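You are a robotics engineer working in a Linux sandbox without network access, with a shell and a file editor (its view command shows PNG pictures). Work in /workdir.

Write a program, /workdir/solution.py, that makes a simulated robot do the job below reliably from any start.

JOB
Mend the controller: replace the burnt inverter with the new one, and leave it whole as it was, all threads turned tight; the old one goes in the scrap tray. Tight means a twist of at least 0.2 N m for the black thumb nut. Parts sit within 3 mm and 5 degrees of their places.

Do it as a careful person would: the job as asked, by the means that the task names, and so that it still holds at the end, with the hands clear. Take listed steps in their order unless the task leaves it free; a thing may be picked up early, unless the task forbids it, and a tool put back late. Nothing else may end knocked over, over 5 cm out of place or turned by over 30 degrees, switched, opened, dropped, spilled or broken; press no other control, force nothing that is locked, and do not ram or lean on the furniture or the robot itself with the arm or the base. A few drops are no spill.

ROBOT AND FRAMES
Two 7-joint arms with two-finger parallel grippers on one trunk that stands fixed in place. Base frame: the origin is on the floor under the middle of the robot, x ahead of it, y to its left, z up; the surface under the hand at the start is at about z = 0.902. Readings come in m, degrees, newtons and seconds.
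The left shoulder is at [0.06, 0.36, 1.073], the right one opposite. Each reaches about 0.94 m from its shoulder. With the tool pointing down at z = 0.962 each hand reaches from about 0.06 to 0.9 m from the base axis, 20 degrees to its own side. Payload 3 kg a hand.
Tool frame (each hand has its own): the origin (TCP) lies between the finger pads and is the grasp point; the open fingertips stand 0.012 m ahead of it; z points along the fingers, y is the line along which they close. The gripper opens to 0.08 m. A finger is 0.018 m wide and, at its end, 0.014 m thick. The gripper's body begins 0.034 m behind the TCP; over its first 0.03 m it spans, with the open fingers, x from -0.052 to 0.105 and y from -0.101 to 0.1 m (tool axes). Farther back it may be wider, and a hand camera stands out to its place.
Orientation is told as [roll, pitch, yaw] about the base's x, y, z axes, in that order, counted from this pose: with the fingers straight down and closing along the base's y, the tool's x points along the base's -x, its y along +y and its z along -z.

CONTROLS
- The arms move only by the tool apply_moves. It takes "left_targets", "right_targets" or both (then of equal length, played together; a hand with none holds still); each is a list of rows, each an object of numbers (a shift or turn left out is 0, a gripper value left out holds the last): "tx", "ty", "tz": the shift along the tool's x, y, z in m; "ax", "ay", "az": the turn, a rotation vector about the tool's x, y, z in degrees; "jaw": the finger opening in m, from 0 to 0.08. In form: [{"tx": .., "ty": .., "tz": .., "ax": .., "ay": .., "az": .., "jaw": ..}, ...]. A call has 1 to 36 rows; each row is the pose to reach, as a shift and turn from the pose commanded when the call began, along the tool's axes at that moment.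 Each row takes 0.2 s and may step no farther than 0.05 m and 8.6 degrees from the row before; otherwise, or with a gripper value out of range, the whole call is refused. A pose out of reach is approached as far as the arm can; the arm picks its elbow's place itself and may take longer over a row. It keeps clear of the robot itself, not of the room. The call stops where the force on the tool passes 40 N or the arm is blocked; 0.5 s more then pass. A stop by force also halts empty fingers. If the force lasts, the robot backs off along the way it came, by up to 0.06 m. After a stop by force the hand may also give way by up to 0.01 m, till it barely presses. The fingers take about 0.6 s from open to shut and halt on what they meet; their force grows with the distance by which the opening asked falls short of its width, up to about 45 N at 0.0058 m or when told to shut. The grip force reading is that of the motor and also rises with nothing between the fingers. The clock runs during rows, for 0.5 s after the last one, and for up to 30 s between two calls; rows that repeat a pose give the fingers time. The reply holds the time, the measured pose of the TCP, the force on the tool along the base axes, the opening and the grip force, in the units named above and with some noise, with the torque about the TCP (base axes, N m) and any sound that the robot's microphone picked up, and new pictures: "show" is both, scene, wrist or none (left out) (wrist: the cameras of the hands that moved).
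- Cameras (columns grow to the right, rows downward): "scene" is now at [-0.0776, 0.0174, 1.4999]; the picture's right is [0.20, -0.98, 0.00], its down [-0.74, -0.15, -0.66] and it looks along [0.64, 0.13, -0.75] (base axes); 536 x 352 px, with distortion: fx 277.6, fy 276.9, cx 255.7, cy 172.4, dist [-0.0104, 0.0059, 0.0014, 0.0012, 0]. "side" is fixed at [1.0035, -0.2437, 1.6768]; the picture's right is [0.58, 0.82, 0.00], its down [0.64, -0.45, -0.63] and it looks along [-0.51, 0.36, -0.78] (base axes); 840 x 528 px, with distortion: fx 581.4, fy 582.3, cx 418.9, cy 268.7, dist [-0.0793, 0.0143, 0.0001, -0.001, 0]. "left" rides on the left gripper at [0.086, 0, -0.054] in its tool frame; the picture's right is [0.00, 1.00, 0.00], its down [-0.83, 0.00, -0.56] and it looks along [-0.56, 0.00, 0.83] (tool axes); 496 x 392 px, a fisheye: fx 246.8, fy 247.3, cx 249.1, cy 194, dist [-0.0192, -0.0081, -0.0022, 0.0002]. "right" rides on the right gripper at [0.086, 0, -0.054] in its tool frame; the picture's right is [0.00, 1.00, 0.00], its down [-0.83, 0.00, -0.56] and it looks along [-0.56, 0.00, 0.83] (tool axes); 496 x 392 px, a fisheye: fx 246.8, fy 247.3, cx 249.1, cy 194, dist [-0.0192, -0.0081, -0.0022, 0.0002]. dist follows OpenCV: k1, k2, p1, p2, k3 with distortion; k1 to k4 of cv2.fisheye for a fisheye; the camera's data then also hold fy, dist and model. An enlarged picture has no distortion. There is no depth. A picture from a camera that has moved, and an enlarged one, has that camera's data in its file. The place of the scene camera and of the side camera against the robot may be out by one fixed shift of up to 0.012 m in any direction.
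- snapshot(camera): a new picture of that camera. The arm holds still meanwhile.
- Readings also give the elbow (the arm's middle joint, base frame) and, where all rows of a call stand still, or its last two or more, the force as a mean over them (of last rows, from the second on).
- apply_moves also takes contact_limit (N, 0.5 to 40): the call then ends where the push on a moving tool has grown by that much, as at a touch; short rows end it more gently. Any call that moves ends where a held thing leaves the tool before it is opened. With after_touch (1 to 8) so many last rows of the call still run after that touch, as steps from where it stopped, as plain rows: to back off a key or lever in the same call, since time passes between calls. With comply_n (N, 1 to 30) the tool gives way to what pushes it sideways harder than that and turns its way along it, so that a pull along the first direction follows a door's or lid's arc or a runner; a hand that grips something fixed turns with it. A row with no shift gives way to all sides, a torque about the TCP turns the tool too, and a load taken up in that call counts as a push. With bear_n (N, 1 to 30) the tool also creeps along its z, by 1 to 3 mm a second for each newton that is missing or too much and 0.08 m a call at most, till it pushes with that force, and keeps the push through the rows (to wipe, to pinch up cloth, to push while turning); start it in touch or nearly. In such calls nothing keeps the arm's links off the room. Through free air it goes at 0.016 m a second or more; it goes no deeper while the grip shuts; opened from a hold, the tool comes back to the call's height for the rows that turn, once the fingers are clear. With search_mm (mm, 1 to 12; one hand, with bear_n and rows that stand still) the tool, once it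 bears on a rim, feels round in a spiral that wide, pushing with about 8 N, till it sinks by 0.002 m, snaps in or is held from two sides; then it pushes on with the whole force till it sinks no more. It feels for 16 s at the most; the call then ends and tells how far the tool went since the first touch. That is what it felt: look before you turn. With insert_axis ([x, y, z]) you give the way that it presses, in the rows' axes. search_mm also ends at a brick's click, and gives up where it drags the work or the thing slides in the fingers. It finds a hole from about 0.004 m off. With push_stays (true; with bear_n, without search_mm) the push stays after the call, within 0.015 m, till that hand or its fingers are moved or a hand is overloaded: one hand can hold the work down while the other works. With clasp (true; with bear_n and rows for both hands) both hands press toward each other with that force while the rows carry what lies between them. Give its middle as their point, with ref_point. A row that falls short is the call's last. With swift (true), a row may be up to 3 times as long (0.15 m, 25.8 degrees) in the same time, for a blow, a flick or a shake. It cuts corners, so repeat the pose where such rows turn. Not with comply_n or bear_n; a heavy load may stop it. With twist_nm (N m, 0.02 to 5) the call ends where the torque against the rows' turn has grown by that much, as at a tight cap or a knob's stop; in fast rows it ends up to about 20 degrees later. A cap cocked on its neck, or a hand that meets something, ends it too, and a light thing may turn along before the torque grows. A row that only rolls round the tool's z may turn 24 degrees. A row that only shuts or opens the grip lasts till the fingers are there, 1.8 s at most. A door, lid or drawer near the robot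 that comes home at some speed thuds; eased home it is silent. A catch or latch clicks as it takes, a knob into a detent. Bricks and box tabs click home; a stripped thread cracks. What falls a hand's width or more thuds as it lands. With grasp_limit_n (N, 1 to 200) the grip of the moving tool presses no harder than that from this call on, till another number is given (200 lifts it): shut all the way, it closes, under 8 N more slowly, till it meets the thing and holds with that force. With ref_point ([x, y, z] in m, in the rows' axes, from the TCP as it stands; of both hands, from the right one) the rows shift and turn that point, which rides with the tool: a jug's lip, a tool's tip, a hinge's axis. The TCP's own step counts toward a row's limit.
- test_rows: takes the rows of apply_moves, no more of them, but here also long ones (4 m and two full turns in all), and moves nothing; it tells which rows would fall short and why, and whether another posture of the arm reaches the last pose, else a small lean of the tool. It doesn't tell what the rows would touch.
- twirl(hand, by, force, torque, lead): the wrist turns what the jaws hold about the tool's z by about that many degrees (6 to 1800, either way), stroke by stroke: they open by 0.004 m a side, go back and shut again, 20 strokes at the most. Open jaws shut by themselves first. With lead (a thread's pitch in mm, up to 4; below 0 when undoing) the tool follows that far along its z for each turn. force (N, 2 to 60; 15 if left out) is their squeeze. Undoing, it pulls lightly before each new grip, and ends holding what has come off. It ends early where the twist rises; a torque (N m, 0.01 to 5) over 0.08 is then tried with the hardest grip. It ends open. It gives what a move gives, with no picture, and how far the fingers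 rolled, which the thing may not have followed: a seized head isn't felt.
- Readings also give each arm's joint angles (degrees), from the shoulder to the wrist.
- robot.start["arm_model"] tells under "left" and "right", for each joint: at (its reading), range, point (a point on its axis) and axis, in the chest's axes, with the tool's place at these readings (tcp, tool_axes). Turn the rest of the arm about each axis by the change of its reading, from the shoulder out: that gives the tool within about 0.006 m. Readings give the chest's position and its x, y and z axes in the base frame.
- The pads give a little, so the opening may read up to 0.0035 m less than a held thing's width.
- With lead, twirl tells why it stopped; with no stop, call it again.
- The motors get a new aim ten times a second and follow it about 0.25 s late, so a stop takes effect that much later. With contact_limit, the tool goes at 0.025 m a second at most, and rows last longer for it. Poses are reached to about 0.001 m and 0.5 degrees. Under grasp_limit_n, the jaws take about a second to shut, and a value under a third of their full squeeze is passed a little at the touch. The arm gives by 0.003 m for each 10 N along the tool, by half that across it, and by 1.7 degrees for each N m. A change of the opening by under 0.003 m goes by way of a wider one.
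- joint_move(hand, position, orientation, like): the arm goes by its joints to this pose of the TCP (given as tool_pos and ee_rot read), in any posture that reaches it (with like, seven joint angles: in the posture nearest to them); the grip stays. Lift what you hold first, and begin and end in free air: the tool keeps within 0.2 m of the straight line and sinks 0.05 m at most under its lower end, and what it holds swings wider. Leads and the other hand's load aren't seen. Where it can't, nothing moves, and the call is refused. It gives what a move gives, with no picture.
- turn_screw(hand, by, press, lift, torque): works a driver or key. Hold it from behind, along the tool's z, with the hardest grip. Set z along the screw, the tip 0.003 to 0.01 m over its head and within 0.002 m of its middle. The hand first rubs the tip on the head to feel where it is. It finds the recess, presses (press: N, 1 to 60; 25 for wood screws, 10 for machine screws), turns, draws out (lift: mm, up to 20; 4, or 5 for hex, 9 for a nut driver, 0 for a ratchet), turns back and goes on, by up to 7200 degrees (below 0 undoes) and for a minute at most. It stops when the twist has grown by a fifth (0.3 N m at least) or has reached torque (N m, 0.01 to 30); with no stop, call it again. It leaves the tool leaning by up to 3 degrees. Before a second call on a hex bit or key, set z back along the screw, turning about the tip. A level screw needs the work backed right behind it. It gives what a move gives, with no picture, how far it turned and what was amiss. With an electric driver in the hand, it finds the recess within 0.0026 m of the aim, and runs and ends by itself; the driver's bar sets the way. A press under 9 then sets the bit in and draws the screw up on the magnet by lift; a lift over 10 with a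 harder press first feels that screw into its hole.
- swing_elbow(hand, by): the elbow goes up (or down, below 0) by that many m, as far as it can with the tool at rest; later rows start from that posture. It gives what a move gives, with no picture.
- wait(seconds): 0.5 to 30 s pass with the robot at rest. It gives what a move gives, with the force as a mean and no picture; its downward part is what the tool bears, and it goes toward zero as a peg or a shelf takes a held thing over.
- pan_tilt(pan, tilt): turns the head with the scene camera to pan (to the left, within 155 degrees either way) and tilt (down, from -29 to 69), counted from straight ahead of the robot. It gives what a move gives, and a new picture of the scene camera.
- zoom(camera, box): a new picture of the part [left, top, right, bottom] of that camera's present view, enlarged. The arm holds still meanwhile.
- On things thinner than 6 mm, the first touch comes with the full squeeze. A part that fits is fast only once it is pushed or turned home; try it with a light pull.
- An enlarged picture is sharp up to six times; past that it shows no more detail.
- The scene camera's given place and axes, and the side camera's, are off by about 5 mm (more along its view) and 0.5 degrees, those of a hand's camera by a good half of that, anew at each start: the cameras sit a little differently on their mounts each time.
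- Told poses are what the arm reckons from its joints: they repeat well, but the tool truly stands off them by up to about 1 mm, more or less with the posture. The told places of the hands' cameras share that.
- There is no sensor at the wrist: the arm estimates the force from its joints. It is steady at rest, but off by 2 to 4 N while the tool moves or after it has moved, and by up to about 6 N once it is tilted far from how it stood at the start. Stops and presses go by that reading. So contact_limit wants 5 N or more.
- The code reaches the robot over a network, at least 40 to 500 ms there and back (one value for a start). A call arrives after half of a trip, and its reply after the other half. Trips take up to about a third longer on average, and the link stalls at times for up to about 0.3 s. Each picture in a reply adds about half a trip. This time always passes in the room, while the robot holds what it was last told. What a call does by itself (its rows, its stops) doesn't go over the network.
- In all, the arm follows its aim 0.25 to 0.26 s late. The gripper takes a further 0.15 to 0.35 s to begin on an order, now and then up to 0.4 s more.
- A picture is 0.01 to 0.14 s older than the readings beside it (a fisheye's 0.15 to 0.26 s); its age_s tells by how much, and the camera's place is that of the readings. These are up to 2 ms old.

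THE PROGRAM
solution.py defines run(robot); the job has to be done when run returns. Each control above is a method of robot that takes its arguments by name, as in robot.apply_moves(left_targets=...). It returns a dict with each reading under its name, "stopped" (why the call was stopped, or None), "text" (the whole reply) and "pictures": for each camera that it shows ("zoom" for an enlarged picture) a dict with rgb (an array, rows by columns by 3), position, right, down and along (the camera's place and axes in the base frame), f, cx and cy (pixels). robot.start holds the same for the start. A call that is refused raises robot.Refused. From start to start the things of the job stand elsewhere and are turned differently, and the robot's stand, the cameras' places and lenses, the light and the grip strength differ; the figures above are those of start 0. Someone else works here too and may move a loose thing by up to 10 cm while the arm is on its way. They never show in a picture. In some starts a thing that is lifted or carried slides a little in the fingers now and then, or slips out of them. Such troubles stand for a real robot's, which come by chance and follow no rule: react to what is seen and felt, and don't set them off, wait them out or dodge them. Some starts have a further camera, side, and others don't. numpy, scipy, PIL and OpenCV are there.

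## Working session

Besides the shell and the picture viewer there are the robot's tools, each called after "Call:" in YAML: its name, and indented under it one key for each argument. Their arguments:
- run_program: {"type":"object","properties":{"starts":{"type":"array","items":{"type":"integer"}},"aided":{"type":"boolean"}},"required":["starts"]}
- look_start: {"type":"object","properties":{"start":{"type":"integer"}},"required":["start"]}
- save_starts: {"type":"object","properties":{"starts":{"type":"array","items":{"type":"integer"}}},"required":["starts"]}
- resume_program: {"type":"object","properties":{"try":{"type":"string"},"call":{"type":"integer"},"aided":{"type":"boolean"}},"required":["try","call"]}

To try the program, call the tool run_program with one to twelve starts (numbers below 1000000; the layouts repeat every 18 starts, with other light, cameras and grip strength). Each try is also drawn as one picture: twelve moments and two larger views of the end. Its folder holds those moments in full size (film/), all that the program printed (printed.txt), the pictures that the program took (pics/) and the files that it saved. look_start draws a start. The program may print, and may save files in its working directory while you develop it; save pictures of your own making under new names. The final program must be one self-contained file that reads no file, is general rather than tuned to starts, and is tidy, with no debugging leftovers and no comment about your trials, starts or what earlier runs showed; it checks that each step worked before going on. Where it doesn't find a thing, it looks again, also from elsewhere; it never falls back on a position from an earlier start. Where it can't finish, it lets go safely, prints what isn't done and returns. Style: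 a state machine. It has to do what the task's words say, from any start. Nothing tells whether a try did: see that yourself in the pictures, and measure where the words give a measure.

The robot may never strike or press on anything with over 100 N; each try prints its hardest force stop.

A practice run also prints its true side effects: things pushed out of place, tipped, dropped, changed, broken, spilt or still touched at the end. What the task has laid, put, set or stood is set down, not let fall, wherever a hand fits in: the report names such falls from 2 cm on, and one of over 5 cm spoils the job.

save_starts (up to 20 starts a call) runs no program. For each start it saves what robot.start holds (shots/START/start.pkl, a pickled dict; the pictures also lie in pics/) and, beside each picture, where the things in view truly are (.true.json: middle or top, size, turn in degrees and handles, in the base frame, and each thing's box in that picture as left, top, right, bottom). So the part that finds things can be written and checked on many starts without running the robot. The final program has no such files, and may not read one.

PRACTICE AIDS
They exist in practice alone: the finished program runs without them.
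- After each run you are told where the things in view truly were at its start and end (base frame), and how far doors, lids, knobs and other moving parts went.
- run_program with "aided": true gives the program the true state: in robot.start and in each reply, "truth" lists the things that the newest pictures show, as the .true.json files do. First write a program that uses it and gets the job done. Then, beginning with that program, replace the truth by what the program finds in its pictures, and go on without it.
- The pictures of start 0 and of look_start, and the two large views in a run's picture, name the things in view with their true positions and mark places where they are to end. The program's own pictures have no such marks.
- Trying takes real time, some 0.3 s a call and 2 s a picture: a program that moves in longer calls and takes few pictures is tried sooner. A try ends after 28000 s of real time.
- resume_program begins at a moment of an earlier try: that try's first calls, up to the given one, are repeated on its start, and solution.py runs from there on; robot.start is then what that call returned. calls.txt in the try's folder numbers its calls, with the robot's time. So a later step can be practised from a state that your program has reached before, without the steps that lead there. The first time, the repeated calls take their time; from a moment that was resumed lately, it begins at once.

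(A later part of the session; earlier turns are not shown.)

```bash
cd /workdir && cat src/a_geom.py src/b1_shape.py src/b2_parts.py
```

```text
"""Replaces the burnt inverter of the motor controller.

The job is a state machine (class Job). Things are found in the hand cameras' pictures by
fitting simple solid models; hand poses are chosen by reach and by clearance.
Lengths are in metres, angles in degrees, and poses are 4 x 4 matrices.
"""
import collections
import contextlib
import functools
import itertools

import cv2
import numpy as np
from scipy import ndimage
from scipy.spatial import distance
from scipy.spatial.transform import Rotation

MM = 0.001
UP = np.array([0.0, 0.0, 1.0])


class Trouble(Exception):
    """A step did not work; the state machine looks again and retries."""


# ---------------------------------------------------------------- geometry

def pose(at=(0, 0, 0), turn=(0, 0, 0)):
    """Pose from a position and a rotation vector."""
    result = np.eye(4)
    result[:3, :3] = cv2.Rodrigues(np.radians(np.asarray(turn, float)))[0]
    result[:3, 3] = at
    return result


def level(at, yaw):
    return pose(at, (0, 0, yaw))


def inverse(frame):
    result = np.eye(4)
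    result[:3, :3] = frame[:3, :3].T
    result[:3, 3] = -frame[:3, 3] @ frame[:3, :3]
    return result


def place(frame, points):
    return np.asarray(points, float) @ frame[:3, :3].T + frame[:3, 3]


def shifted(frame, by):
    result = frame.copy()
    result[:3, 3] += by
    return result


def turn_of(frame):
    return Rotation.from_matrix(frame[:3, :3]).as_rotvec(degrees=True)


def heading(vector):
    return np.degrees(np.arctan2(vector[1], vector[0]))


def wrap(angle, period=360):
    return (angle + period / 2) % period - period / 2


def length(vector):
    return np.linalg.norm(vector, axis=-1)


def unit(vector):
    return vector / max(length(vector), 1e-9)


def apart(one, other):
    """Level distance between two poses."""
    return length(one[:2, 3] - other[:2, 3])


def angle_between(one, other):
    return np.degrees(np.arccos(np.clip((np.sum(one[:3, :3] * other[:3, :3]) - 1) / 2, -1, 1)))


HALF_TURN = pose(turn=(0, 0, 180))
FINGERS_DOWN = pose(turn=(0, 180, 0))


def tool_pose(at, yaw, lean=0):
    """Fingers down, camera looking toward yaw; a positive lean raises the camera's side."""
    return level(at, yaw) @ pose(turn=(0, lean, 0)) @ FINGERS_DOWN


def tilt_and_yaw(frame):
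    """Splits a turn into a yaw followed by a tilt about a level axis."""
    axis = np.cross(UP, frame[:3, 2])
    tilt = unit(axis) * np.degrees(np.arctan2(length(axis), frame[2, 2]))
    return tilt, heading((pose(turn=-tilt) @ frame)[:3, 0])


# ---------------------------------------------------------------- solid models

class Prism:
    """A convex upright prism, given in millimetres."""

    def __init__(self, outline, low, high, colour=None, edges=True, smooth=False):
        outline, low, high = np.array(outline) * MM, low * MM, high * MM
        self.colour = colour
        rings = [np.column_stack([outline, np.full(len(outline), z)]) for z in (low, high)]
        self.corners = np.vstack(rings)
        sides = np.cross(np.roll(rings[0], -1, axis=0) - rings[0], UP)
        self.normals = np.vstack([sides / length(sides)[:, None], UP, -UP])
        self.offsets = (self.normals @ self.corners.T).max(axis=1, keepdims=True)
        self.lines = loop(rings[0]) + loop(rings[1]) + ([] if smooth else list(zip(*rings))) if edges else []
        ends = zip(self.corners.min(axis=0), self.corners.max(axis=0))
        grid = np.array(list(itertools.product(
            *(np.linspace(a, b, int((b - a) / (5 * MM)) + 3) for a, b in ends))))
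        depth = self.distance(grid)
        self.skin = np.vstack([*np.linspace(*rings, int((high - low) / (10 * MM)) + 2),
                               grid[(depth < 1e-6) & (depth > -2 * MM)]])

    def distance(self, points):
        return (self.normals @ points.T - self.offsets).max(axis=0)

    def hides(self, eye, points, grown):
        room = self.offsets + grown - self.normals @ eye[:, None]
        rate = self.normals @ (points - eye).T + 1e-12
        enter = np.where(rate < 0, room / rate, 0).max(axis=0)
        leave = np.where(rate > 0, room / rate, np.inf).min(axis=0)
        return (0 < enter) & (enter < np.minimum(leave, 1))


def loop(points):
    return list(zip(points, np.roll(points, -1, axis=0)))


def oblong(size_x, size_y, x=0, y=0):
    return np.array([(1, 1), (-1, 1), (-1, -1), (1, -1)]) * (size_x / 2, size_y / 2) + (x, y)


def disc(diameter, x=0, sides=16):
    angles = 2 * np.pi * np.arange(sides) / sides
    return diameter / 2 * np.column_stack([np.cos(angles), np.sin(angles)]) + (x, 0)


def drawn(outline, z):
    """The lines of an outline that is painted on, or cut into, a level face."""
    return loop(np.column_stack([outline, np.full(len(outline), z)]) * MM)


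class Shape:
    """Prisms, and points spread along their edges and along further lines."""

    def __init__(self, prisms, lines=(), spacing=2):
        self.prisms = prisms
        self.corners = np.vstack([prism.corners for prism in prisms])
        self.skin = np.vstack([prism.skin for prism in prisms])
        points, tangents = [], []
        for start, end in itertools.chain(lines, *(prism.lines for prism in prisms)):
            count = max(1, round(length(end - start) / (spacing * MM)))
            points += [start + (end - start) * (step + 0.5) / count for step in range(count)]
            tangents += [(end - start) / length(end - start)] * count
        self.points, self.tangents = np.array(points), np.array(tangents)

    def distance(self, frame, points):
        points = place(inverse(frame), points)
        return np.min([prism.distance(points) for prism in self.prisms], axis=0)

    def hides(self, frame, eye, points, grown, but=None):
        eye, points = place(inverse(frame), eye), place(inverse(frame), points)
        return np.any([prism.hides(eye, points, grown) & (prism is not but) for prism in self.prisms], axis=0)


# ---------------------------------------------------------------- the parts and the hand

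Grip = collections.namedtuple("Grip", "frame width cost")
UPRIGHT, UPSIDE_DOWN = [(0, 0, 0)], [(180, 0, 0)]
ON_SIDE = [(0, 90, 0), (0, -90, 0), (90, 0, 0), (-90, 0, 0)]
ON_RIM = [101 * level((0, 0, 0), yaw)[:3, 0] for yaw in (15, 105, 195, 285)]     # settles on a flat from there


def grips(width, aim, backs, leans, yaws=(0, 180), roll=0, asides=(0,), cost=0.0):
    """Tool poses on a part that aim at a point of it from some way back and aside (mm)."""
    point = pose(np.multiply(aim, MM), (roll, 0, 0))
    return [Grip(point @ tool_pose((0, 0, 0), yaw, lean) @ pose((aside * MM, 0, -back * MM)), width * MM,
                 cost + abs(lean) / 60 + abs(back - backs[0]) / 5)
            for back, lean, yaw, aside in itertools.product(backs, leans, yaws, asides)]


def both_ways(*angles):
    return sorted({way * angle for angle in angles for way in (1, -1)}, key=abs)


class Kind(Shape):
    """A kind of thing: its shape, its telling colour, the ways it can lie and be gripped."""

    def __init__(self, colour, prisms, lines=(), spacing=2, rests=UPRIGHT, holds=(), likeness=0.25):
        super().__init__(prisms, lines, spacing)
        self.colour, self.grips, self.likeness = colour, holds, likeness
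        self.rests = [pose(turn=turn) for turn in rests]
        self.radius = length(self.corners).max()

    def hang(self, frame):
        """How far the lowest corner lies under the origin."""
        return -(self.corners @ frame[2, :3]).min()

    def resting(self, rest, on, yaw):
        return level(on + UP * self.hang(rest), yaw) @ rest


def module_kind(body, top):
    faces = [5.16 * fin + face for fin in np.arange(-2.5, 3) for face in (-0.77, 0.77)] + [-17.45, 17.45]
    lines = [np.array([(x, y, 3), (x, y, 18)]) * MM for x in (-8, 8) for y in faces]
    lines += [np.array([(x, -17, 19.3), (x, 17, 19.3)]) * MM for x in (-8, 8)] + drawn(oblong(13, 34), 21)
    return Kind(body, [Prism(oblong(6.3, 28.1), -19.9, -12.2, "brown"),
                       Prism(oblong(4, 26), -21, -19.9, edges=False),
                       Prism(oblong(15.8, 37.5), -12.2, 1.5, body),
                       Prism(oblong(16, 37.6), 1.5, 20.9, top)], lines,
                rests=UPRIGHT + ON_SIDE + UPSIDE_DOWN,
                holds=grips(38, (0, 0, 11), (8, 12), range(-130, 131, 10))
                + grips(38, (0, 0, 3), (12, 15), both_ways(30, 40, 50, 60))
                + grips(38, (0, 0, -2), (12, 15), both_ways(120, 135, 150, 180), cost=1)
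                + grips(16, (0, 0, 6), (14, 18), range(-135, 136, 15), yaws=(90, -90), cost=3)
                + grips(16, (0, 0, 6), (14, 18), both_ways(0, 15, 90), (90, -90), asides=(10, -10), cost=4)
                + grips(42, (0, 0, 0), (12, 15), both_ways(45, 60, 75, 90, 105, 120, 135), roll=90, cost=3))


STUD_X, STUD_TOP, SOCKET_X = 60, 96, 20
SOCKETS = [pose(np.array([end * SOCKET_X, 0, 47]) * MM) for end in (1, -1)]
MODULE, BURNT = module_kind("green", None), module_kind("brown", "brown")
CORNERS, FLATS = range(0, 360, 30), range(15, 360, 30)
NUT = Kind("black", [Prism(disc(26, sides=12), -3, 7, "black", smooth=True),
                     Prism(disc(16), -7, -3, "black", smooth=True)],
           drawn(disc(8.7), 7) + drawn(disc(8.7), -7), spacing=1.2, rests=UPRIGHT + ON_RIM + UPSIDE_DOWN,
           holds=grips(25, (0, 0, 0), (8,), both_ways(0, 15, 30, 45), CORNERS)
           + grips(25, (0, 0, 2), (7,), both_ways(0, 25), FLATS, asides=(5, -5), cost=2)
           + grips(25, (0, 0, 5.6), (5.7,), both_ways(45), FLATS, cost=2)
           + grips(25, (0, 0, 2), (9,), both_ways(60, 90, 115), FLATS, cost=2)
           + grips(25, (0, 0, -5.3), (6.5,), (-130, 180), FLATS, cost=2))
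COVER = Kind("blue", [Prism(oblong(154, 58), -27, 27, "blue")],
             [line for x in range(-28, 29, 7) for line in drawn(oblong(2.4, 36, x), 27.2)]
             + drawn(disc(11, STUD_X), 27) + drawn(disc(11, -STUD_X), 27), spacing=4,
             holds=grips(58, (0, 0, 21), (0,), both_ways(0, 7, 14)))
STUD = Kind("black", [Prism(disc(6), -2, 0, edges=False)], drawn(disc(6, sides=32), 0))
BASE = Kind("green", [Prism(oblong(170, 84), 0, 24, edges=False), Prism(oblong(100, 48), 24, 25.6, "green")]
            + [prism for end in (1, -1) for prism in (
                Prism(oblong(16, 40, end * SOCKET_X), 25.6, 35),
                Prism(disc(10, end * 41), 25.6, 41, edges=False),
                Prism(disc(8, end * STUD_X), 24, STUD_TOP, edges=False))],
            drawn(oblong(170, 84), 24)
            + [line for end in (1, -1) for line in drawn(disc(6, end * STUD_X), STUD_TOP)
               + drawn(oblong(8.6, 30.6, end * SOCKET_X), 35)], spacing=3,
            holds=[grip for end in (1, -1) for grip in grips(8, (end * STUD_X, 0, 70), (0,), (0,), CORNERS)])
TRAY = Kind("red", [Prism(oblong(120, 100), -17, -13, "red", edges=False)]
            + [Prism(wall, -13, 18, "red", edges=False) for end in (1, -1)
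               for wall in (oblong(5, 110, x=end * 62.5), oblong(130, 5, y=end * 52.5))],
            drawn(oblong(130, 110), 18), spacing=4, likeness=0.15)
HOLDER = Kind("black", [Prism(oblong(60, 70), -7, 7, "black")], spacing=3)


@functools.lru_cache(maxsize=None)
def hand_shape(opening):
    """The gripper with its camera, in tool axes, for an opening in whole millimetres."""
    blocks = [(oblong(38, 204), -50, -34), (oblong(56, 210), -108, -50), (oblong(28, 36, -41), -84, -46),
              (oblong(44, 44, 96), -90, -46), (oblong(70, 30, 60), -105, -75),
              (disc(92), -260, -108), (oblong(50, 56, 0, 68), -150, -108)]
    for side in (1, -1):
        blocks += [(oblong(20, thick, 0, side * (opening / 2 + out)), low, high)
                   for thick, out, low, high in ((13, 6.5, -7, 11), (13, 13, -15, -7), (18, 20, -34, -15))]
    return Shape([Prism(*block, edges=False) for block in blocks])


def finger_shape(opening):
    """The edges of both fingertips that face the hand's camera."""
    lines = np.array([[(10.5, 8.1, -6.2), (10.4, 8.1, 7.0)], [(10.6, 12.8, -6.0), (10.6, 12.7, 7.2)],
                      [(9.8, 1.0, 9.0), (9.8, 12.5, 9.0)], [(9.9, 6.7, -6.7), (-7.2, 6.6, -6.8)],
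                      [(-6.3, 1.0, -6.4), (-6.3, 6.0, -6.5)]]) * MM + (0, opening / 2, 0)
    return Shape(hand_shape(0).prisms[:1], [*lines, *lines * (1, -1, 1)], spacing=1)
```

```bash
cd /workdir && cat src/c1_see.py src/c2_bench.py
```

```text
# ---------------------------------------------------------------- pictures

DOUBTFUL, PLAIN = 0.28, 0.5      # degrees of likeness between a model and the pictures


def camera_frame(picture):
    frame = np.eye(4)
    frame[:3] = np.column_stack([picture[key] for key in ("right", "down", "along", "position")])
    return frame


class View:
    """A picture, its camera, the mat's colour in it, and the (shape, pose) pairs in the way."""

    def __init__(self, picture, frame, blockers=(), mat=None):
        self.frame, self.eye, self.blockers, self.mat = frame, frame[:3, 3], blockers, mat
        self.rgb = np.float32(picture["rgb"])
        self.size = np.array(self.rgb.shape[1::-1])
        self.focal = np.array([picture["f"], picture.get("fy", picture["f"])])
        self.centre = np.array([picture["cx"], picture["cy"]])
        self.fisheye = picture["dist"] if picture.get("model") == "fisheye" else None
        smooth = cv2.GaussianBlur(np.sqrt(self.rgb + 4), (0, 0), 1.4 if self.fisheye is None else 0.7)
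        self.slopes = [cv2.Sobel(smooth, cv2.CV_32F, *order) for order in ((1, 0), (0, 1))]

    def colours(self):
        """A mask for each colour. Colours are judged against the mat's, which takes out the cast."""
        smooth = cv2.GaussianBlur(self.rgb, (0, 0), 2 if self.fisheye is None else 0.8)
        red, green, blue = np.log((smooth + 4) / (self.mat + 4)).transpose(2, 0, 1)
        red, blue = red - green, blue - green
        masks = {"mat": (np.hypot(red, blue) < 0.16) & (red - blue < 0.12) & (abs(green + 0.2) < 0.65),
                 "black": (np.hypot(red - 0.15, blue + 0.08) < 0.14) & (red - blue > 0.1) & (green < 0.1),
                 "blue": (blue > 0.16) & (red < 0.1),
                 "red": (red > 0.55) & (blue > -0.35),
                 "green": (red < -0.15) & (blue < -0.2),
                 "brown": (red > 0.28) & (blue < -0.35 * red)}
        return {name: np.float32(mask) for name, mask in masks.items()}

    def coloured(self, colour, points):
        return sample(self.colours[colour], self.project(points))

    def project(self, points):
        """Pixels of points; those outside the lens' field land far off the picture."""
        local = place(inverse(self.frame), points)
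        aside = length(local[..., :2]) + 1e-12
        angle = np.arctan2(aside, local[..., 2])
        if self.fisheye is None:
            radius = np.tan(angle)
        else:
            radius = angle * np.polyval([*self.fisheye[::-1], 1], angle ** 2)
        radius = np.where(angle < 1.05, radius, 10)
        return local[..., :2] * (radius / aside)[..., None] * self.focal + self.centre

    def shows(self, points, margin=-0.3 * MM):
        pixels = self.project(points)
        shown = ((pixels > 2) & (pixels < self.size - 3)).all(axis=-1)
        for shape, frame in self.blockers:
            shown[shown] = ~shape.hides(frame, self.eye, points[shown], margin)
        return shown

    def edges(self, shape, frame):
        """The shape's edge points in sight, but for those on grazed faces, and the edges' normals."""
        points = place(frame, shape.points)
        keep = self.shows(points)
        across = np.linalg.svd([frame[:3, 3] - self.eye])[2][1:] * 0.16 * length(frame[:3, 3] - self.eye)
        for aside in (*across, *-across):
            keep[keep] = ~shape.hides(frame, self.eye + aside, points[keep], -0.15 * MM)
        along = self.project(place(frame, shape.points + MM * shape.tangents)) - self.project(points)
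        normals = along[:, ::-1] * (1, -1) / (length(along)[:, None] + 1e-9)
        return shape.points[keep], normals[keep]

    def edge_profiles(self, pixels, normals, reach):
        """Strength (0 to 1) of the edges that cross each normal, pixel by pixel."""
        spots = pixels[:, None] + np.arange(-reach, reach + 1)[:, None] * normals[:, None]
        slope_x, slope_y = (sample(slope, spots) for slope in self.slopes)
        x, y = normals.T[:, :, None, None]
        across, along = length(slope_x * x + slope_y * y), length(slope_x * y - slope_y * x)
        peak = across >= ndimage.maximum_filter1d(across, 3, axis=1)
        strength = np.maximum(across - 1.5 * along - 0.15, 0) * peak
        return strength / (strength + 0.6)


def sample(image, pixels):
    if pixels.ndim == 2:
        return sample(image, pixels[None])[0]
    return cv2.remap(image, np.float32(pixels), None, cv2.INTER_LINEAR)


def nudged(frame, change):
    """Shifts and turns a pose about its own origin, along the base's axes."""
    result = pose(turn=change[3:]) @ frame
    result[:3, 3] = frame[:3, 3] + change[:3]
    return result


class EdgeProbe:
    """A shape's edge points in one view, and how well the picture supports them when offset."""

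    def __init__(self, shape, frame, view, spread):
        points, self.normals = view.edges(shape, frame)
        self.view, self.pixels, self.count = view, view.project(place(frame, points)), len(points)
        moved = [view.project(place(nudged(frame, change), points)) for change in np.diag(spread) / 100]
        self.rates = 100 * ((moved - self.pixels) * self.normals).sum(axis=-1)
        self.table = None

    def tabulate(self, basis):
        sway = np.minimum(length((basis @ self.rates).T), 80)
        width = max(1.0, np.median(sway) / 6)
        peaks = self.view.edge_profiles(self.pixels, self.normals, int(2.5 * sway.max() + 3 * width))
        bell = -0.5 * (np.arange(-int(3 * width), int(3 * width) + 1) / width) ** 2
        self.table = np.exp(ndimage.grey_dilation(np.log(peaks + 1e-4), structure=bell[None]))

    def support(self, changes):
        span = self.table.shape[1]
        spot = np.clip(np.float32(changes @ self.rates) + span // 2, 0, span - 1.01)
        index, part = spot.astype(int) + np.arange(self.count) * span, spot % 1
        return (self.table.take(index) * (1 - part) + self.table.take(index + 1) * part).sum(axis=-1)


def fit_edges(shape, guess, views, spread, stages=(1, 0.25, 0.08, 0.025)):
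    """The pose near a guess where the shape's edges match the pictures, and the share that do.

    The spread tells how far off the guess may be: three shifts in mm, three turns in degrees.
    Each stage is a random search, narrower than the last in what the pictures can tell apart.
    """
    spread = np.multiply(spread, [MM, MM, MM, 1, 1, 1])
    dice = np.random.default_rng(0)
    found, match = np.zeros(6), 0.0
    for stage in stages:
        probes = [EdgeProbe(shape, nudged(guess, found * spread), view, spread) for view in views]
        probes = [probe for probe in probes if probe.count > 15]
        if not probes:
            return guess, 0.0
        count = sum(probe.count for probe in probes)
        rates = np.hstack([probe.rates / np.mean(length(probe.rates.T)) for probe in probes])
        effects, ways = np.linalg.eigh(rates @ rates.T / count)
        basis = (ways * stage / np.sqrt(np.maximum(effects, stage ** 2))).T * (spread > 0)
        for probe in probes:
            probe.tabulate(basis)
        best = np.zeros((1, 6))
        for scatter in (1, 0.5, 0.3, 0.15, 0.08):
            parents = best[dice.integers(len(best), size=500)]
            tries = np.vstack([best, parents + scatter * dice.normal(size=parents.shape) @ basis])
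            shares = sum(probe.support(tries) for probe in probes) / count
            order = np.argsort(0.004 * length(found + tries) ** 2 - shares)
            best, match = tries[order[:25]], shares[order[0]]
        found = found + best[0]
        match *= min(1.0, count / (0.15 * len(shape.points)))       # a glimpse proves little
    return nudged(guess, found * spread), match


def likeness(kind, frame, match, views):
    """The share of matching edges, less if the parts in sight lack their colours."""
    shares = [0.5] * 10
    for view, prism in itertools.product(views, kind.prisms):
        points = place(frame, 0.85 * prism.skin + 0.15 * prism.corners.mean(axis=0))
        points = points[view.shows(points) & ~kind.hides(frame, view.eye, points, 0.8 * MM, but=prism)]
        if prism.colour and len(points):
            shares.extend(view.coloured(prism.colour, points))
    return match * min(1.0, 0.2 + 1.6 * np.mean(shares))


def around(frame, radius):
    """A pose, and six more on a level ring round it."""
    return [frame] + [shifted(frame, (*offset, 0)) for offset in disc(2 * radius, sides=6)]


def best_fit(kind, guesses, views, spread):
    """The best pose that any of the guesses leads to, and its likeness."""
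    def ranked(starts, **effort):
        fits = [fit_edges(kind, start, views, spread, **effort) for start in starts]
        fits = [(frame, likeness(kind, frame, match, views)) for frame, match in fits]
        return sorted(fits, key=lambda fit: -fit[1])

    if len(guesses) > 4:
        guesses = [frame for frame, _ in ranked(guesses, stages=(1, 0.25))[:4]]
    return ranked(guesses)[0]


def label_patch(view, module):
    """The lettering on a module's top, seen square on."""
    x, y = np.mgrid[-5:5:51j, -16.5:16.5:166j]
    points = place(module, np.dstack([x, y, np.full_like(x, 21)]) * MM)
    return sample(view.rgb, view.project(points)).mean(axis=-1)


def reads_same_way(patch, other):
    same, opposite = (cv2.matchTemplate(patch, np.ascontiguousarray(turned[8:-8, 6:-6]), cv2.TM_CCOEFF_NORMED).max()
                      for turned in (other, other[::-1, ::-1]))
    return same >= opposite


# ---------------------------------------------------------------- the bench

class Thing:
    """A thing lies loose or sits in a seat of its carrier. While held or lost, it has no known pose."""

    def __init__(self, name, kind, carrier=None, seat=None):
        self.name, self.kind, self.carrier, self.seat = name, kind, carrier, seat
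        self.seated, self.loose_pose, self.last_poses = seat is not None, None, []

    @property
    def known(self):
        return self.carrier.known if self.seated else self.loose_pose is not None

    @property
    def home(self):
        return self.carrier.pose @ self.seat

    @property
    def pose(self):
        if not self.known:
            raise Trouble(f"the {self.name} is not to be seen")
        return self.home if self.seated else self.loose_pose

    @pose.setter
    def pose(self, frame):
        if self.seated:
            self.carrier.pose = frame @ inverse(self.seat)
        else:
            self.loose_pose = frame

    def forget(self):
        if self.known:
            self.last_poses = [self.pose]
            (self.carrier if self.seated else self).loose_pose = None

    @property
    def at(self):
        return self.pose[:3, 3]

    def resting(self, rest, on, yaw):
        return level(on, yaw) @ self.seat if self.seated else self.kind.resting(rest, on, yaw)

    def unseat(self):
        self.loose_pose, self.seated = self.pose, False


class Bench:
    """What is known of the bench: where the things are, where it is bare, and other clutter."""

    HEIGHT = 0.902
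    CELL = 5 * MM

    def __init__(self, things):
        self.things = things
        x, y = np.mgrid[0.35:1.1:self.CELL, -0.6:0.6:self.CELL]
        self.grid = np.dstack([x, y, np.full_like(x, self.HEIGHT)])
        self.bare = self.top = np.zeros(x.shape, bool)
        self.clutter, self.failed_grasps = np.zeros((0, 3)), []

    def solids(self, but=()):
        return [(thing.kind, thing.pose) for thing in self.things if thing.known and thing not in but]

    def look_up(self, layer, points):
        cells = np.rint((points - self.grid[0, 0])[..., :2] / self.CELL).astype(int)
        return layer[tuple(np.moveaxis(np.clip(cells, 0, np.subtract(layer.shape, 1)), -1, 0))]

    def mat_colour(self, view):
        """The commonest colour of the surface under a camera."""
        under = self.grid[length((self.grid - view.eye - view.frame[:3, 2] * 0.4)[..., :2]) < 0.2]
        colours = sample(view.rgb, view.project(under[view.shows(under, 5 * MM)]))
        tint = np.log(colours[:, 2] + 4) - np.log(colours[:, 0] + 4)
        low, high = np.percentile(tint, (45, 75))
        return np.median(colours[(tint >= low) & (tint <= high)], axis=0)

    def chart(self, views):
        """Maps the bare mat. Clutter is what stands before no mat and is no known thing."""
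        shown = [view.shows(self.grid, 4 * MM) for view in views]
        mats = [seen & (sample(cv2.erode(view.colours["mat"], np.ones((3, 3))), view.project(self.grid)) > 0.5)
                for view, seen in zip(views, shown)]
        patches, _ = ndimage.label(ndimage.binary_opening(np.any(mats, axis=0), iterations=2))
        top = np.zeros(patches.shape, np.uint8)
        if patches.any():
            largest = np.argwhere(patches == np.bincount(patches[patches > 0]).argmax())
            cv2.fillConvexPoly(top, cv2.convexHull(np.int32(largest[:, ::-1])), 1)
        self.top = top > 0
        self.bare = self.top & (ndimage.uniform_filter(np.float32(np.any(mats, axis=0)), 3) > 0.7)
        odd = []
        for view, seen, mat in zip(views, shown, mats):
            cells = seen & ~mat & ndimage.binary_erosion(self.top, iterations=3)
            for kind, frame in self.solids():
                cells[cells] = ~kind.hides(frame, view.eye, self.grid[cells], 10 * MM)
            odd.append(ndimage.binary_opening(cells, np.ones((2, 2))))
        clutter = []
        for rise in np.arange(5, 90, 10) * MM:
            points = self.grid[self.top] + UP * rise
            behind = [view.eye + (points - view.eye) / (1 - rise / (view.eye[2] - self.HEIGHT)) for view in views]
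            empty = np.any([self.look_up(*pair) for pair in zip(mats, behind)], axis=0)
            votes, sights = (np.sum([self.look_up(*pair) for pair in zip(layers, behind)], axis=0)
                             for layers in (odd, shown))
            clutter.append(points[~empty & (votes > np.maximum(sights / 2, 1))])
        self.clutter = np.vstack(clutter)

    def relief(self, but=()):
        """The grid's points, raised onto the known things."""
        points = self.grid.copy()
        for kind, frame in self.solids(but):
            skin = place(frame, kind.skin)
            cells = self.look_up(np.arange(self.top.size).reshape(self.top.shape), skin)
            np.maximum.at(points.reshape(-1, 3)[:, 2], cells, skin[:, 2])
        return points

    def sightings(self, thing, views, count):
        """The likeliest points for a thing to lie on, judged by patches of its colour and size."""
        ground = self.relief(but=[thing])
        points = ground + thing.resting(np.eye(4), 0 * UP, 0)[:3, 3] * 0.7
        size = 0.45 * thing.kind.radius / self.CELL
        votes, sights = 0, 0
        for view in views:
            seen = view.shows(points, 4 * MM) & self.top
            for kind, frame in self.solids(but=[thing]):
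                seen[seen] = ~kind.hides(frame, view.eye, points[seen], 0)
            votes, sights = votes + seen * view.coloured(thing.kind.colour, points), sights + seen
        share = votes / np.maximum(sights, 2)
        merit = ndimage.gaussian_filter(share, size) - ndimage.gaussian_filter(share, 2.5 * size)
        peaks = (merit == ndimage.maximum_filter(merit, int(2 * size) + 3)) & (merit > 0.03) & self.top
        return ground[peaks][np.argsort(-merit[peaks])[:count]]

    def admits(self, thing, frame):
        """Whether a thing could be at a pose without being inside another."""
        core = place(frame, 0.7 * thing.kind.skin)
        return all(np.mean(kind.distance(other, core) < 0) < 0.25 for kind, other in self.solids(but=[thing]))

    def failures_near(self, tool):
        return sum(apart(tool, failed) < 15 * MM and angle_between(tool, failed) < 20 for failed in self.failed_grasps)

    def leaves_room(self, tool, opening, but=(), beside=()):
        """Whether a hand at this pose clears the bench, what is on it, and further solids."""
        hand = hand_shape(round(opening / MM))
        lowest = place(tool, hand.corners)[:, 2].min()
        if lowest < self.HEIGHT + MM:
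            return False
        clouds = [(place(frame, shape.skin), 3 * MM) for shape, frame in self.solids(but)]
        clouds += [(place(frame, shape.skin), 12 * MM) for shape, frame in beside] + [(self.clutter, 3 * MM)]
        for points, gap in clouds:
            points = points[(points[:, 2] > lowest - gap) & (length(points - tool[:3, 3]) < 0.28)]
            if len(points) and hand.distance(tool, points).min() < gap:
                return False
        return True

    def free_places(self, thing, rests, arms, near, shun=(), spacing=0.0):
        """Yields, spot by spot and the best first, the poses in which a thing could be set down."""
        free = self.bare & (self.relief(but=[thing])[..., 2] <= self.HEIGHT)
        room, inland = (ndimage.distance_transform_edt(np.pad(layer, 1))[1:-1, 1:-1] * self.CELL
                        for layer in (free, self.top))
        cost = (length((self.grid - near)[..., :2]) + 8 * np.maximum(0, 0.055 - room)
                + 4 * np.maximum(0, 0.09 - inland))
        for point in shun:
            cost += 5 * np.maximum(0, 0.09 + thing.kind.radius - length((self.grid - point)[..., :2]))
        handy = np.any([length((self.grid - arm.shoulder)[..., :2]) < 0.8 for arm in arms], axis=0)
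        usable = (handy & (room > 15 * MM + abs(thing.kind.corners).max(axis=0).min()))[::2, ::2]
        turns = [thing.kind.resting(rest, 0 * UP, yaw) for rest in rests for yaw in range(0, 360, 30)]
        outlines = np.array([place(turn, thing.kind.skin[::3]) for turn in turns])
        offered = np.zeros((0, 3))
        for margin in (22 * MM, 12 * MM):
            for spot in self.grid[::2, ::2][usable][np.argsort(cost[::2, ::2][usable])]:
                gaps = self.look_up(room, outlines + spot).min(axis=1)
                if gaps.max() >= margin and (length(offered - spot) >= spacing).all():
                    offered = np.vstack([offered, spot])
                    yield [shifted(turn, spot) for turn, gap in zip(turns, gaps) if gap >= margin]
```

```bash
cd /workdir && cat src/d_arm.py
```

```text
# ---------------------------------------------------------------- the arms

FULL_GRIP = 200
PLAY = 13 * MM      # the fingers come and go this much wider than the thing
STILL = np.zeros(6)


def row(step, **jaw):
    return dict(zip(("tx", "ty", "tz", "ax", "ay", "az"), map(float, step)), **jaw)


def rolls(start, end):
    """Angles, a row apart, for a roll about the tool's axis."""
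    return np.linspace(start, end, int(np.ceil(abs(end - start) / 24)) + 1)[1:]


class Link:
    """The robot, with its latest readings."""

    def __init__(self, robot):
        self.robot, self.readings = robot, dict(robot.start)

    def call(self, control, **arguments):
        try:
            reply = getattr(self.robot, control)(**arguments)
        except self.robot.Refused as refusal:
            raise Trouble(f"{control} was refused: {refusal}") from refusal
        self.readings.update(reply)
        return reply


class Arm:
    UPPER, FORE = 0.327, 0.393      # from the elbow to the shoulder and to the wrist
    CRANK = np.radians(12)          # the forearm's axis passes outside the elbow
    STRETCH = 0.705        # shoulder to wrist, with the elbow still a little bent
    WRIST_BACK = 0.207     # the wrist lies this far behind the TCP ...
    WRIST_ASIDE = 0.088    # ... and this far off the tool's axis
    GAP = 0.19             # the least distance between the two arms' skeletons
    ROLL = 150             # usable roll to each side of the last joint's middle
    GIVE = np.array([0.15, 0.15, 0.3]) * MM             # for each newton, along the tool's axes
    FREE_AIR = Bench.HEIGHT + (STUD_TOP + 14) * MM      # hands and loads travel above this

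    def __init__(self, link, name):
        self.link, self.name = link, name
        self.side = 1 if name == "left" else -1
        model, picture = link.readings["arm_model"][name], link.readings["pictures"][name]
        self.shoulder = np.add(link.readings["chest position"], model["point"][0])
        self.roll_middle = np.mean(model["range"][6])
        self.parking = tool_pose((0.48, self.side * 0.36, Bench.HEIGHT + 0.32), -45 * self.side)
        self.lens = View(picture, inverse(self.pose) @ camera_frame(picture))
        self.mount, self.mount_match, self.mat = self.lens.frame, 0.0, None
        self.load = self.load_pose = self.load_width = None

    # readings

    def read(self, what):
        return np.array(self.link.readings[f"{self.name}_{what}"], float)

    @property
    def pose(self):
        turn = Rotation.from_euler("xyz", self.read("ee_rot"), degrees=True)
        return pose(self.read("tool_pos"), turn.as_rotvec(degrees=True)) @ FINGERS_DOWN

    @property
    def width(self):
        return float(self.read("width"))

    def solids(self, tool):
        """The hand and its load with the tool at a pose."""
        load = [(self.load.kind, tool @ self.load_pose)] if self.load else []
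        return [(hand_shape(round(self.width / MM)), tool), *load]

    def force(self):
        """The mean force at rest."""
        self.link.call("wait", seconds=0.8)
        return self.read("wrist_force")

    def twist(self):
        """The mean torque about the vertical, at rest."""
        return np.mean([self.link.call("wait", seconds=0.5)[f"{self.name}_moment"][2] for _ in range(5)])

    # reach

    def hub(self, tool):
        """From the shoulder to where the wrist joins the tool's axis."""
        return tool[:3, 3] - self.WRIST_BACK * tool[:3, 2] - self.shoulder

    def stretch(self, tool):
        hub = self.hub(tool)
        along = hub @ tool[:3, 2]
        return np.hypot(length(hub - along * tool[:3, 2]) - self.WRIST_ASIDE, along)

    def forearm(self, tool):
        """Where the forearm ends and where it points, with the elbow up."""
        hub, axis = self.hub(tool), tool[:3, 2]
        way = unit(hub * (1, 1, 0)) - 0.2 * UP
        for _ in range(2):
            wrist = hub - self.WRIST_ASIDE * unit(way - (way @ axis) * axis)
            span, line = length(wrist), unit(wrist)
            bend = self.CRANK + np.arccos(min(1, (span ** 2 + self.FORE ** 2 - self.UPPER ** 2) / (2 * span * self.FORE)))
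            way = np.cos(bend) * line - np.sin(bend) * unit(UP - line[2] * line)
        return self.shoulder + wrist, way

    def skeleton(self, tool):
        """Points along the middle of the forearm and the wrist."""
        (wrist, way), hub = self.forearm(tool), self.shoulder + self.hub(tool)
        return np.vstack([np.linspace(wrist - self.FORE * way, wrist, 9), np.linspace(wrist, hub, 3),
                          np.linspace(hub - 0.04 * tool[:3, 2], hub + 0.06 * tool[:3, 2], 3)])

    def gap_to(self, other, tool):
        return distance.cdist(self.skeleton(tool), other.skeleton(other.pose)).min()

    def roll(self, tool):
        """The tool's roll from the middle of its range, counted like a yaw."""
        return wrap(heading(-self.forearm(tool)[1] @ tool[:3, :3]) - self.side * self.roll_middle)

    def middle_yaw(self, at):
        return heading(at - self.shoulder) + self.side * self.roll_middle

    def viewpoint(self, centre, radius):
        """The easiest pose that has a ball straight ahead of the fingers."""
        tools = [tool_pose(centre, yaw, lean) @ pose((0, 0, -0.11 - radius))
                 for lean in both_ways(0, 15, 30, 45) for yaw in range(0, 360, 30)]
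        return min(tools, key=self.strain)

    def raised(self, tool, hang=0.0):
        """The pose straight above, where the hand and a load hanging so far under the TCP are free."""
        hang = max(hang, -(hand_shape(80).corners @ tool[2, :3]).min())
        return shifted(tool, UP * max(0.0, self.FREE_AIR + hang - tool[2, 3]))

    def strain(self, tool, hang=0.0):
        """How awkward a pose is, together with the lift from it; infinite if it is out of reach."""
        lean = np.degrees(np.arccos(np.clip(-tool[2, 2], -1, 1)))
        if lean > 65 or not 0.33 < (stretch := self.stretch(self.raised(tool, hang))) < self.STRETCH:
            return np.inf
        roll, straight = abs(self.roll(tool)), self.forearm(tool)[1] @ tool[:3, 2]
        if roll > self.ROLL or straight > 0.93:
            return np.inf
        return lean / 40 + 15 * max(0.0, stretch - 0.65) + 0.6 * (roll / self.ROLL) ** 4 + 2 * max(0.0, straight - 0.7)

    # moves

    def play(self, rows, **options):
        """Plays rows and tells whether they ended at a touch."""
        stopped = self.link.call("apply_moves", **{f"{self.name}_targets": rows}, **options)["stopped"]
        if self.load and self.width < self.load_width - 6 * MM:
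            name, self.load = self.load.name, None
            raise Trouble(f"the {name} slipped out of the fingers")
        if stopped and "contact_limit" not in options:
            raise Trouble(stopped)
        return bool(stopped)

    def jaws(self, width, force=FULL_GRIP):
        self.play([row(STILL, jaw=float(min(width, 0.08)))], grasp_limit_n=force)

    def path(self, goals, step):
        """Poses, a row apart, through the goals; the roll goes the way that the joint allows."""
        start = self.pose
        roll = self.side * (self.read("joint angles")[6] - self.roll_middle)
        for goal in goals:
            (tilt0, yaw0), (tilt1, yaw1) = (tilt_and_yaw(end @ FINGERS_DOWN) for end in (start, goal))
            sweep = self.roll(goal) - roll + heading(self.hub(goal)) - heading(self.hub(start))
            sweep += wrap(yaw1 - yaw0 - sweep)
            if abs(wrap(sweep)) < 20 and apart(start, goal) < 0.03:
                sweep = wrap(sweep)
            else:
                roll = self.roll(goal)
            shift = goal[:3, 3] - start[:3, 3]
            count = int(max(length(shift) / step, np.hypot(sweep, length(tilt1 - tilt0)) / 6.5)) + 1
            for part in np.arange(1, count + 1) / count:
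                yield (pose(start[:3, 3] + part * shift, tilt0 + part * (tilt1 - tilt0))
                       @ tool_pose((0, 0, 0), yaw0 + part * sweep))
            start = goal

    def move(self, *goals, step=0.03, touch=None):
        """Moves through the goals. With touch (N), tells whether the tool met something."""
        options = {"contact_limit": touch} if touch else {}
        todo = [*self.path(goals, step), goals[-1], goals[-1]]
        while todo:
            origin, rows = inverse(self.pose), []
            while todo and len(rows) < 36 and angle_between(self.pose, todo[0]) < 175:
                change = origin @ todo.pop(0)
                rows.append(row([*change[:3, 3], *turn_of(change)]))
            if self.play(rows, **options):
                return True
        return False

    def settle(self, goal, within=0.4 * MM):
        for _ in range(3):
            if length((self.pose - goal)[:3, 3]) > within or angle_between(self.pose, goal) > 0.5:
                self.move(goal)

    def hang(self, tool):
        if not self.load:
            return 0.0
        frame = tool @ self.load_pose
        return tool[2, 3] - frame[2, 3] + self.load.kind.hang(frame)

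    def rise(self):
        goal = self.raised(self.pose, self.hang(self.pose))
        if goal[2, 3] - self.pose[2, 3] > 3 * MM:
            self.move(goal, step=0.012)

    def travel(self, tool):
        """Goes through the free air to the pose above this one."""
        self.rise()
        self.lift_elbow()
        goal = self.raised(tool, self.hang(tool))
        way = [self.raised(between, self.hang(between)) for between in self.path([goal], 0.028)]
        self.move(*way)
        if length((self.pose - goal)[:3, 3]) > 6 * MM or angle_between(self.pose, goal) > 4:
            raise Trouble(f"the {self.name} arm falls short of its goal")

    def lower(self, *goals):
        if self.move(*goals, step=5 * MM, touch=7):
            raise Trouble(f"the {self.name} hand met something on its way down")

    def push_down(self, goal, within, newtons):
        """Pushes the load down to nearly a goal, rubbing it in a small circle where it catches."""
        for radius in (0.7 * MM, 1.3 * MM, None):
            self.move(shifted(goal, -UP * (2 * MM + newtons * self.GIVE[2])), step=1.5 * MM, touch=newtons)
            height = self.pose[2, 3] - goal[2, 3]
            if height < within or not radius:
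                return height < within
            circle = around(shifted(goal, UP * (height - 1.5 * MM)), radius)
            self.move(*circle, *circle[1::-1], step=0.5 * MM)

    def press(self, newtons, unloaded):
        """Bears straight down on what the fingers hold; gives the shift that this took."""
        total = np.zeros(3)
        for _ in range(3):
            missing = newtons * UP - (self.force() - unloaded)
            if length(missing) < 3.5 or length(total) > 10 * MM:
                break
            shift = -self.GIVE * (missing @ self.pose[:3, :3])
            self.play([row([*shift * part, 0, 0, 0]) for part in (0.33, 0.67, 1)])
            total += self.pose[:3, :3] @ shift
        return total

    def ease_off(self, shift):
        self.play([row([*-shift @ self.pose[:3, :3] * part, 0, 0, 0]) for part in (0.5, 1)])

    def seize(self, thing, grip):
        self.jaws(0)
        if abs(self.width + MM - grip.width) > 3 * MM:
            raise Trouble(f"the fingers did not close on the {thing.name}")
        self.load, self.load_pose, self.load_width = thing, inverse(grip.frame), self.width
        thing.unseat()
        thing.forget()

    def let_go(self, jostle=False):
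        """Opens a little and draws the fingers out. Jostled between them first, a load drops off a ledge."""
        if self.load:
            self.load.pose, self.load = self.pose @ self.load_pose, None
        width = self.width
        if jostle:
            self.jaws(width + 4 * MM)
            self.play([row((0, 5 * MM * np.sin(phase), 0, 0, 0, 0)) for phase in np.linspace(0, 2 * np.pi, 25)])
        self.jaws(width + PLAY)
        back = self.pose @ pose((0, 0, -20 * MM))
        self.move(back, self.raised(back), step=0.012)

    def lift_elbow(self):
        """Long rolls make the elbow sink to the side; the plans count on it being up."""
        sideways = unit(np.cross(self.forearm(self.pose)[0] - self.shoulder, UP))
        if abs((self.read("elbow") - self.shoulder) @ sideways) > 0.06:
            with contextlib.suppress(Trouble):
                self.link.call("swing_elbow", hand=self.name, by=0.2)

    def park(self):
        """Goes out of the other arm's way."""
        if apart(self.pose, self.parking) > 0.01:
            self.rise()
            self.move(self.parking, step=0.045)

    # the hand's camera

    def snapshot(self):
        picture = self.link.call("snapshot", camera=self.name)["pictures"][self.name]
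        return View(picture, self.pose @ self.mount, self.solids(self.pose), self.mat)

    def enlarged(self, centre, radius):
        """An enlarged picture of a ball given in tool axes, or None if it is out of the picture."""
        pixel, size = self.lens.project(centre), self.lens.size
        if not self.lens.shows(centre):
            return None
        half = np.clip(self.lens.focal[0] * radius / length(centre - self.lens.eye), 35, 150)
        pixel = np.clip(pixel, half, size - half)
        box = [int(side) for side in (*pixel - half, *pixel + half)]
        return self.link.call("zoom", camera=self.name, box=box)["pictures"]["zoom"]

    def zoom(self, centre, radius, blockers):
        """A list with an enlarged view of a ball, empty if that is out of the picture."""
        picture = self.enlarged(place(inverse(self.pose), centre), radius)
        blockers = self.solids(self.pose) + blockers
        return [View(picture, self.pose @ self.mount, blockers, self.mat)] if picture else []

    def calibrate(self):
        """Finds how the camera sits on the hand from where it sees the open fingertips."""
        if self.mount_match > 0.65:
            return
        tips = [np.array([0, side * (self.width / 2 + 7 * MM), 0]) for side in (1, -1)]
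        views = [View(self.enlarged(tip, 20 * MM), self.lens.frame) for tip in tips]
        error, match = fit_edges(finger_shape(self.width), np.eye(4), views, (2.8, 2.8, 2.8, 0.12, 0.12, 0.12))
        if match > self.mount_match:
            self.mount, self.mount_match = inverse(error) @ self.lens.frame, match

    def measure_load(self, least_likeness):
        """Finds how the load sits in the fingers now; tells whether it was seen that well."""
        kind = self.load.kind
        picture = self.enlarged(np.array([max(0.0, kind.radius - 0.05), 0, 9 * MM]), kind.radius + 8 * MM)
        views = [View(picture, self.mount, self.solids(np.eye(4))[:1], self.mat)]
        swing = np.degrees(MM / kind.radius)
        spread = (2, 0.4, 2, 0.5, 1.5 * swing, 8 if kind is NUT else 0.5)
        small = ((0, 0, 0), (0, 5, 0), (4, 2, 0), (-4, 2, 0), (0, 2, 5), (0, 2, -5))
        large = itertools.product(both_ways(0, 5, 10), (0, 5, 10, 15), both_ways(0, 7))
        frame, alike = self.load_pose, 0.0
        for slides in (small, large):
            guesses = [pose((x * MM, 0, z * MM), (0, turn * swing, 0)) @ self.load_pose for x, z, turn in slides]
            if alike < PLAIN and (fit := best_fit(kind, guesses, views, spread))[1] > 1.15 * alike:
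                frame, alike = fit
        if alike >= least_likeness:
            self.load_pose = frame
        return alike >= least_likeness
```

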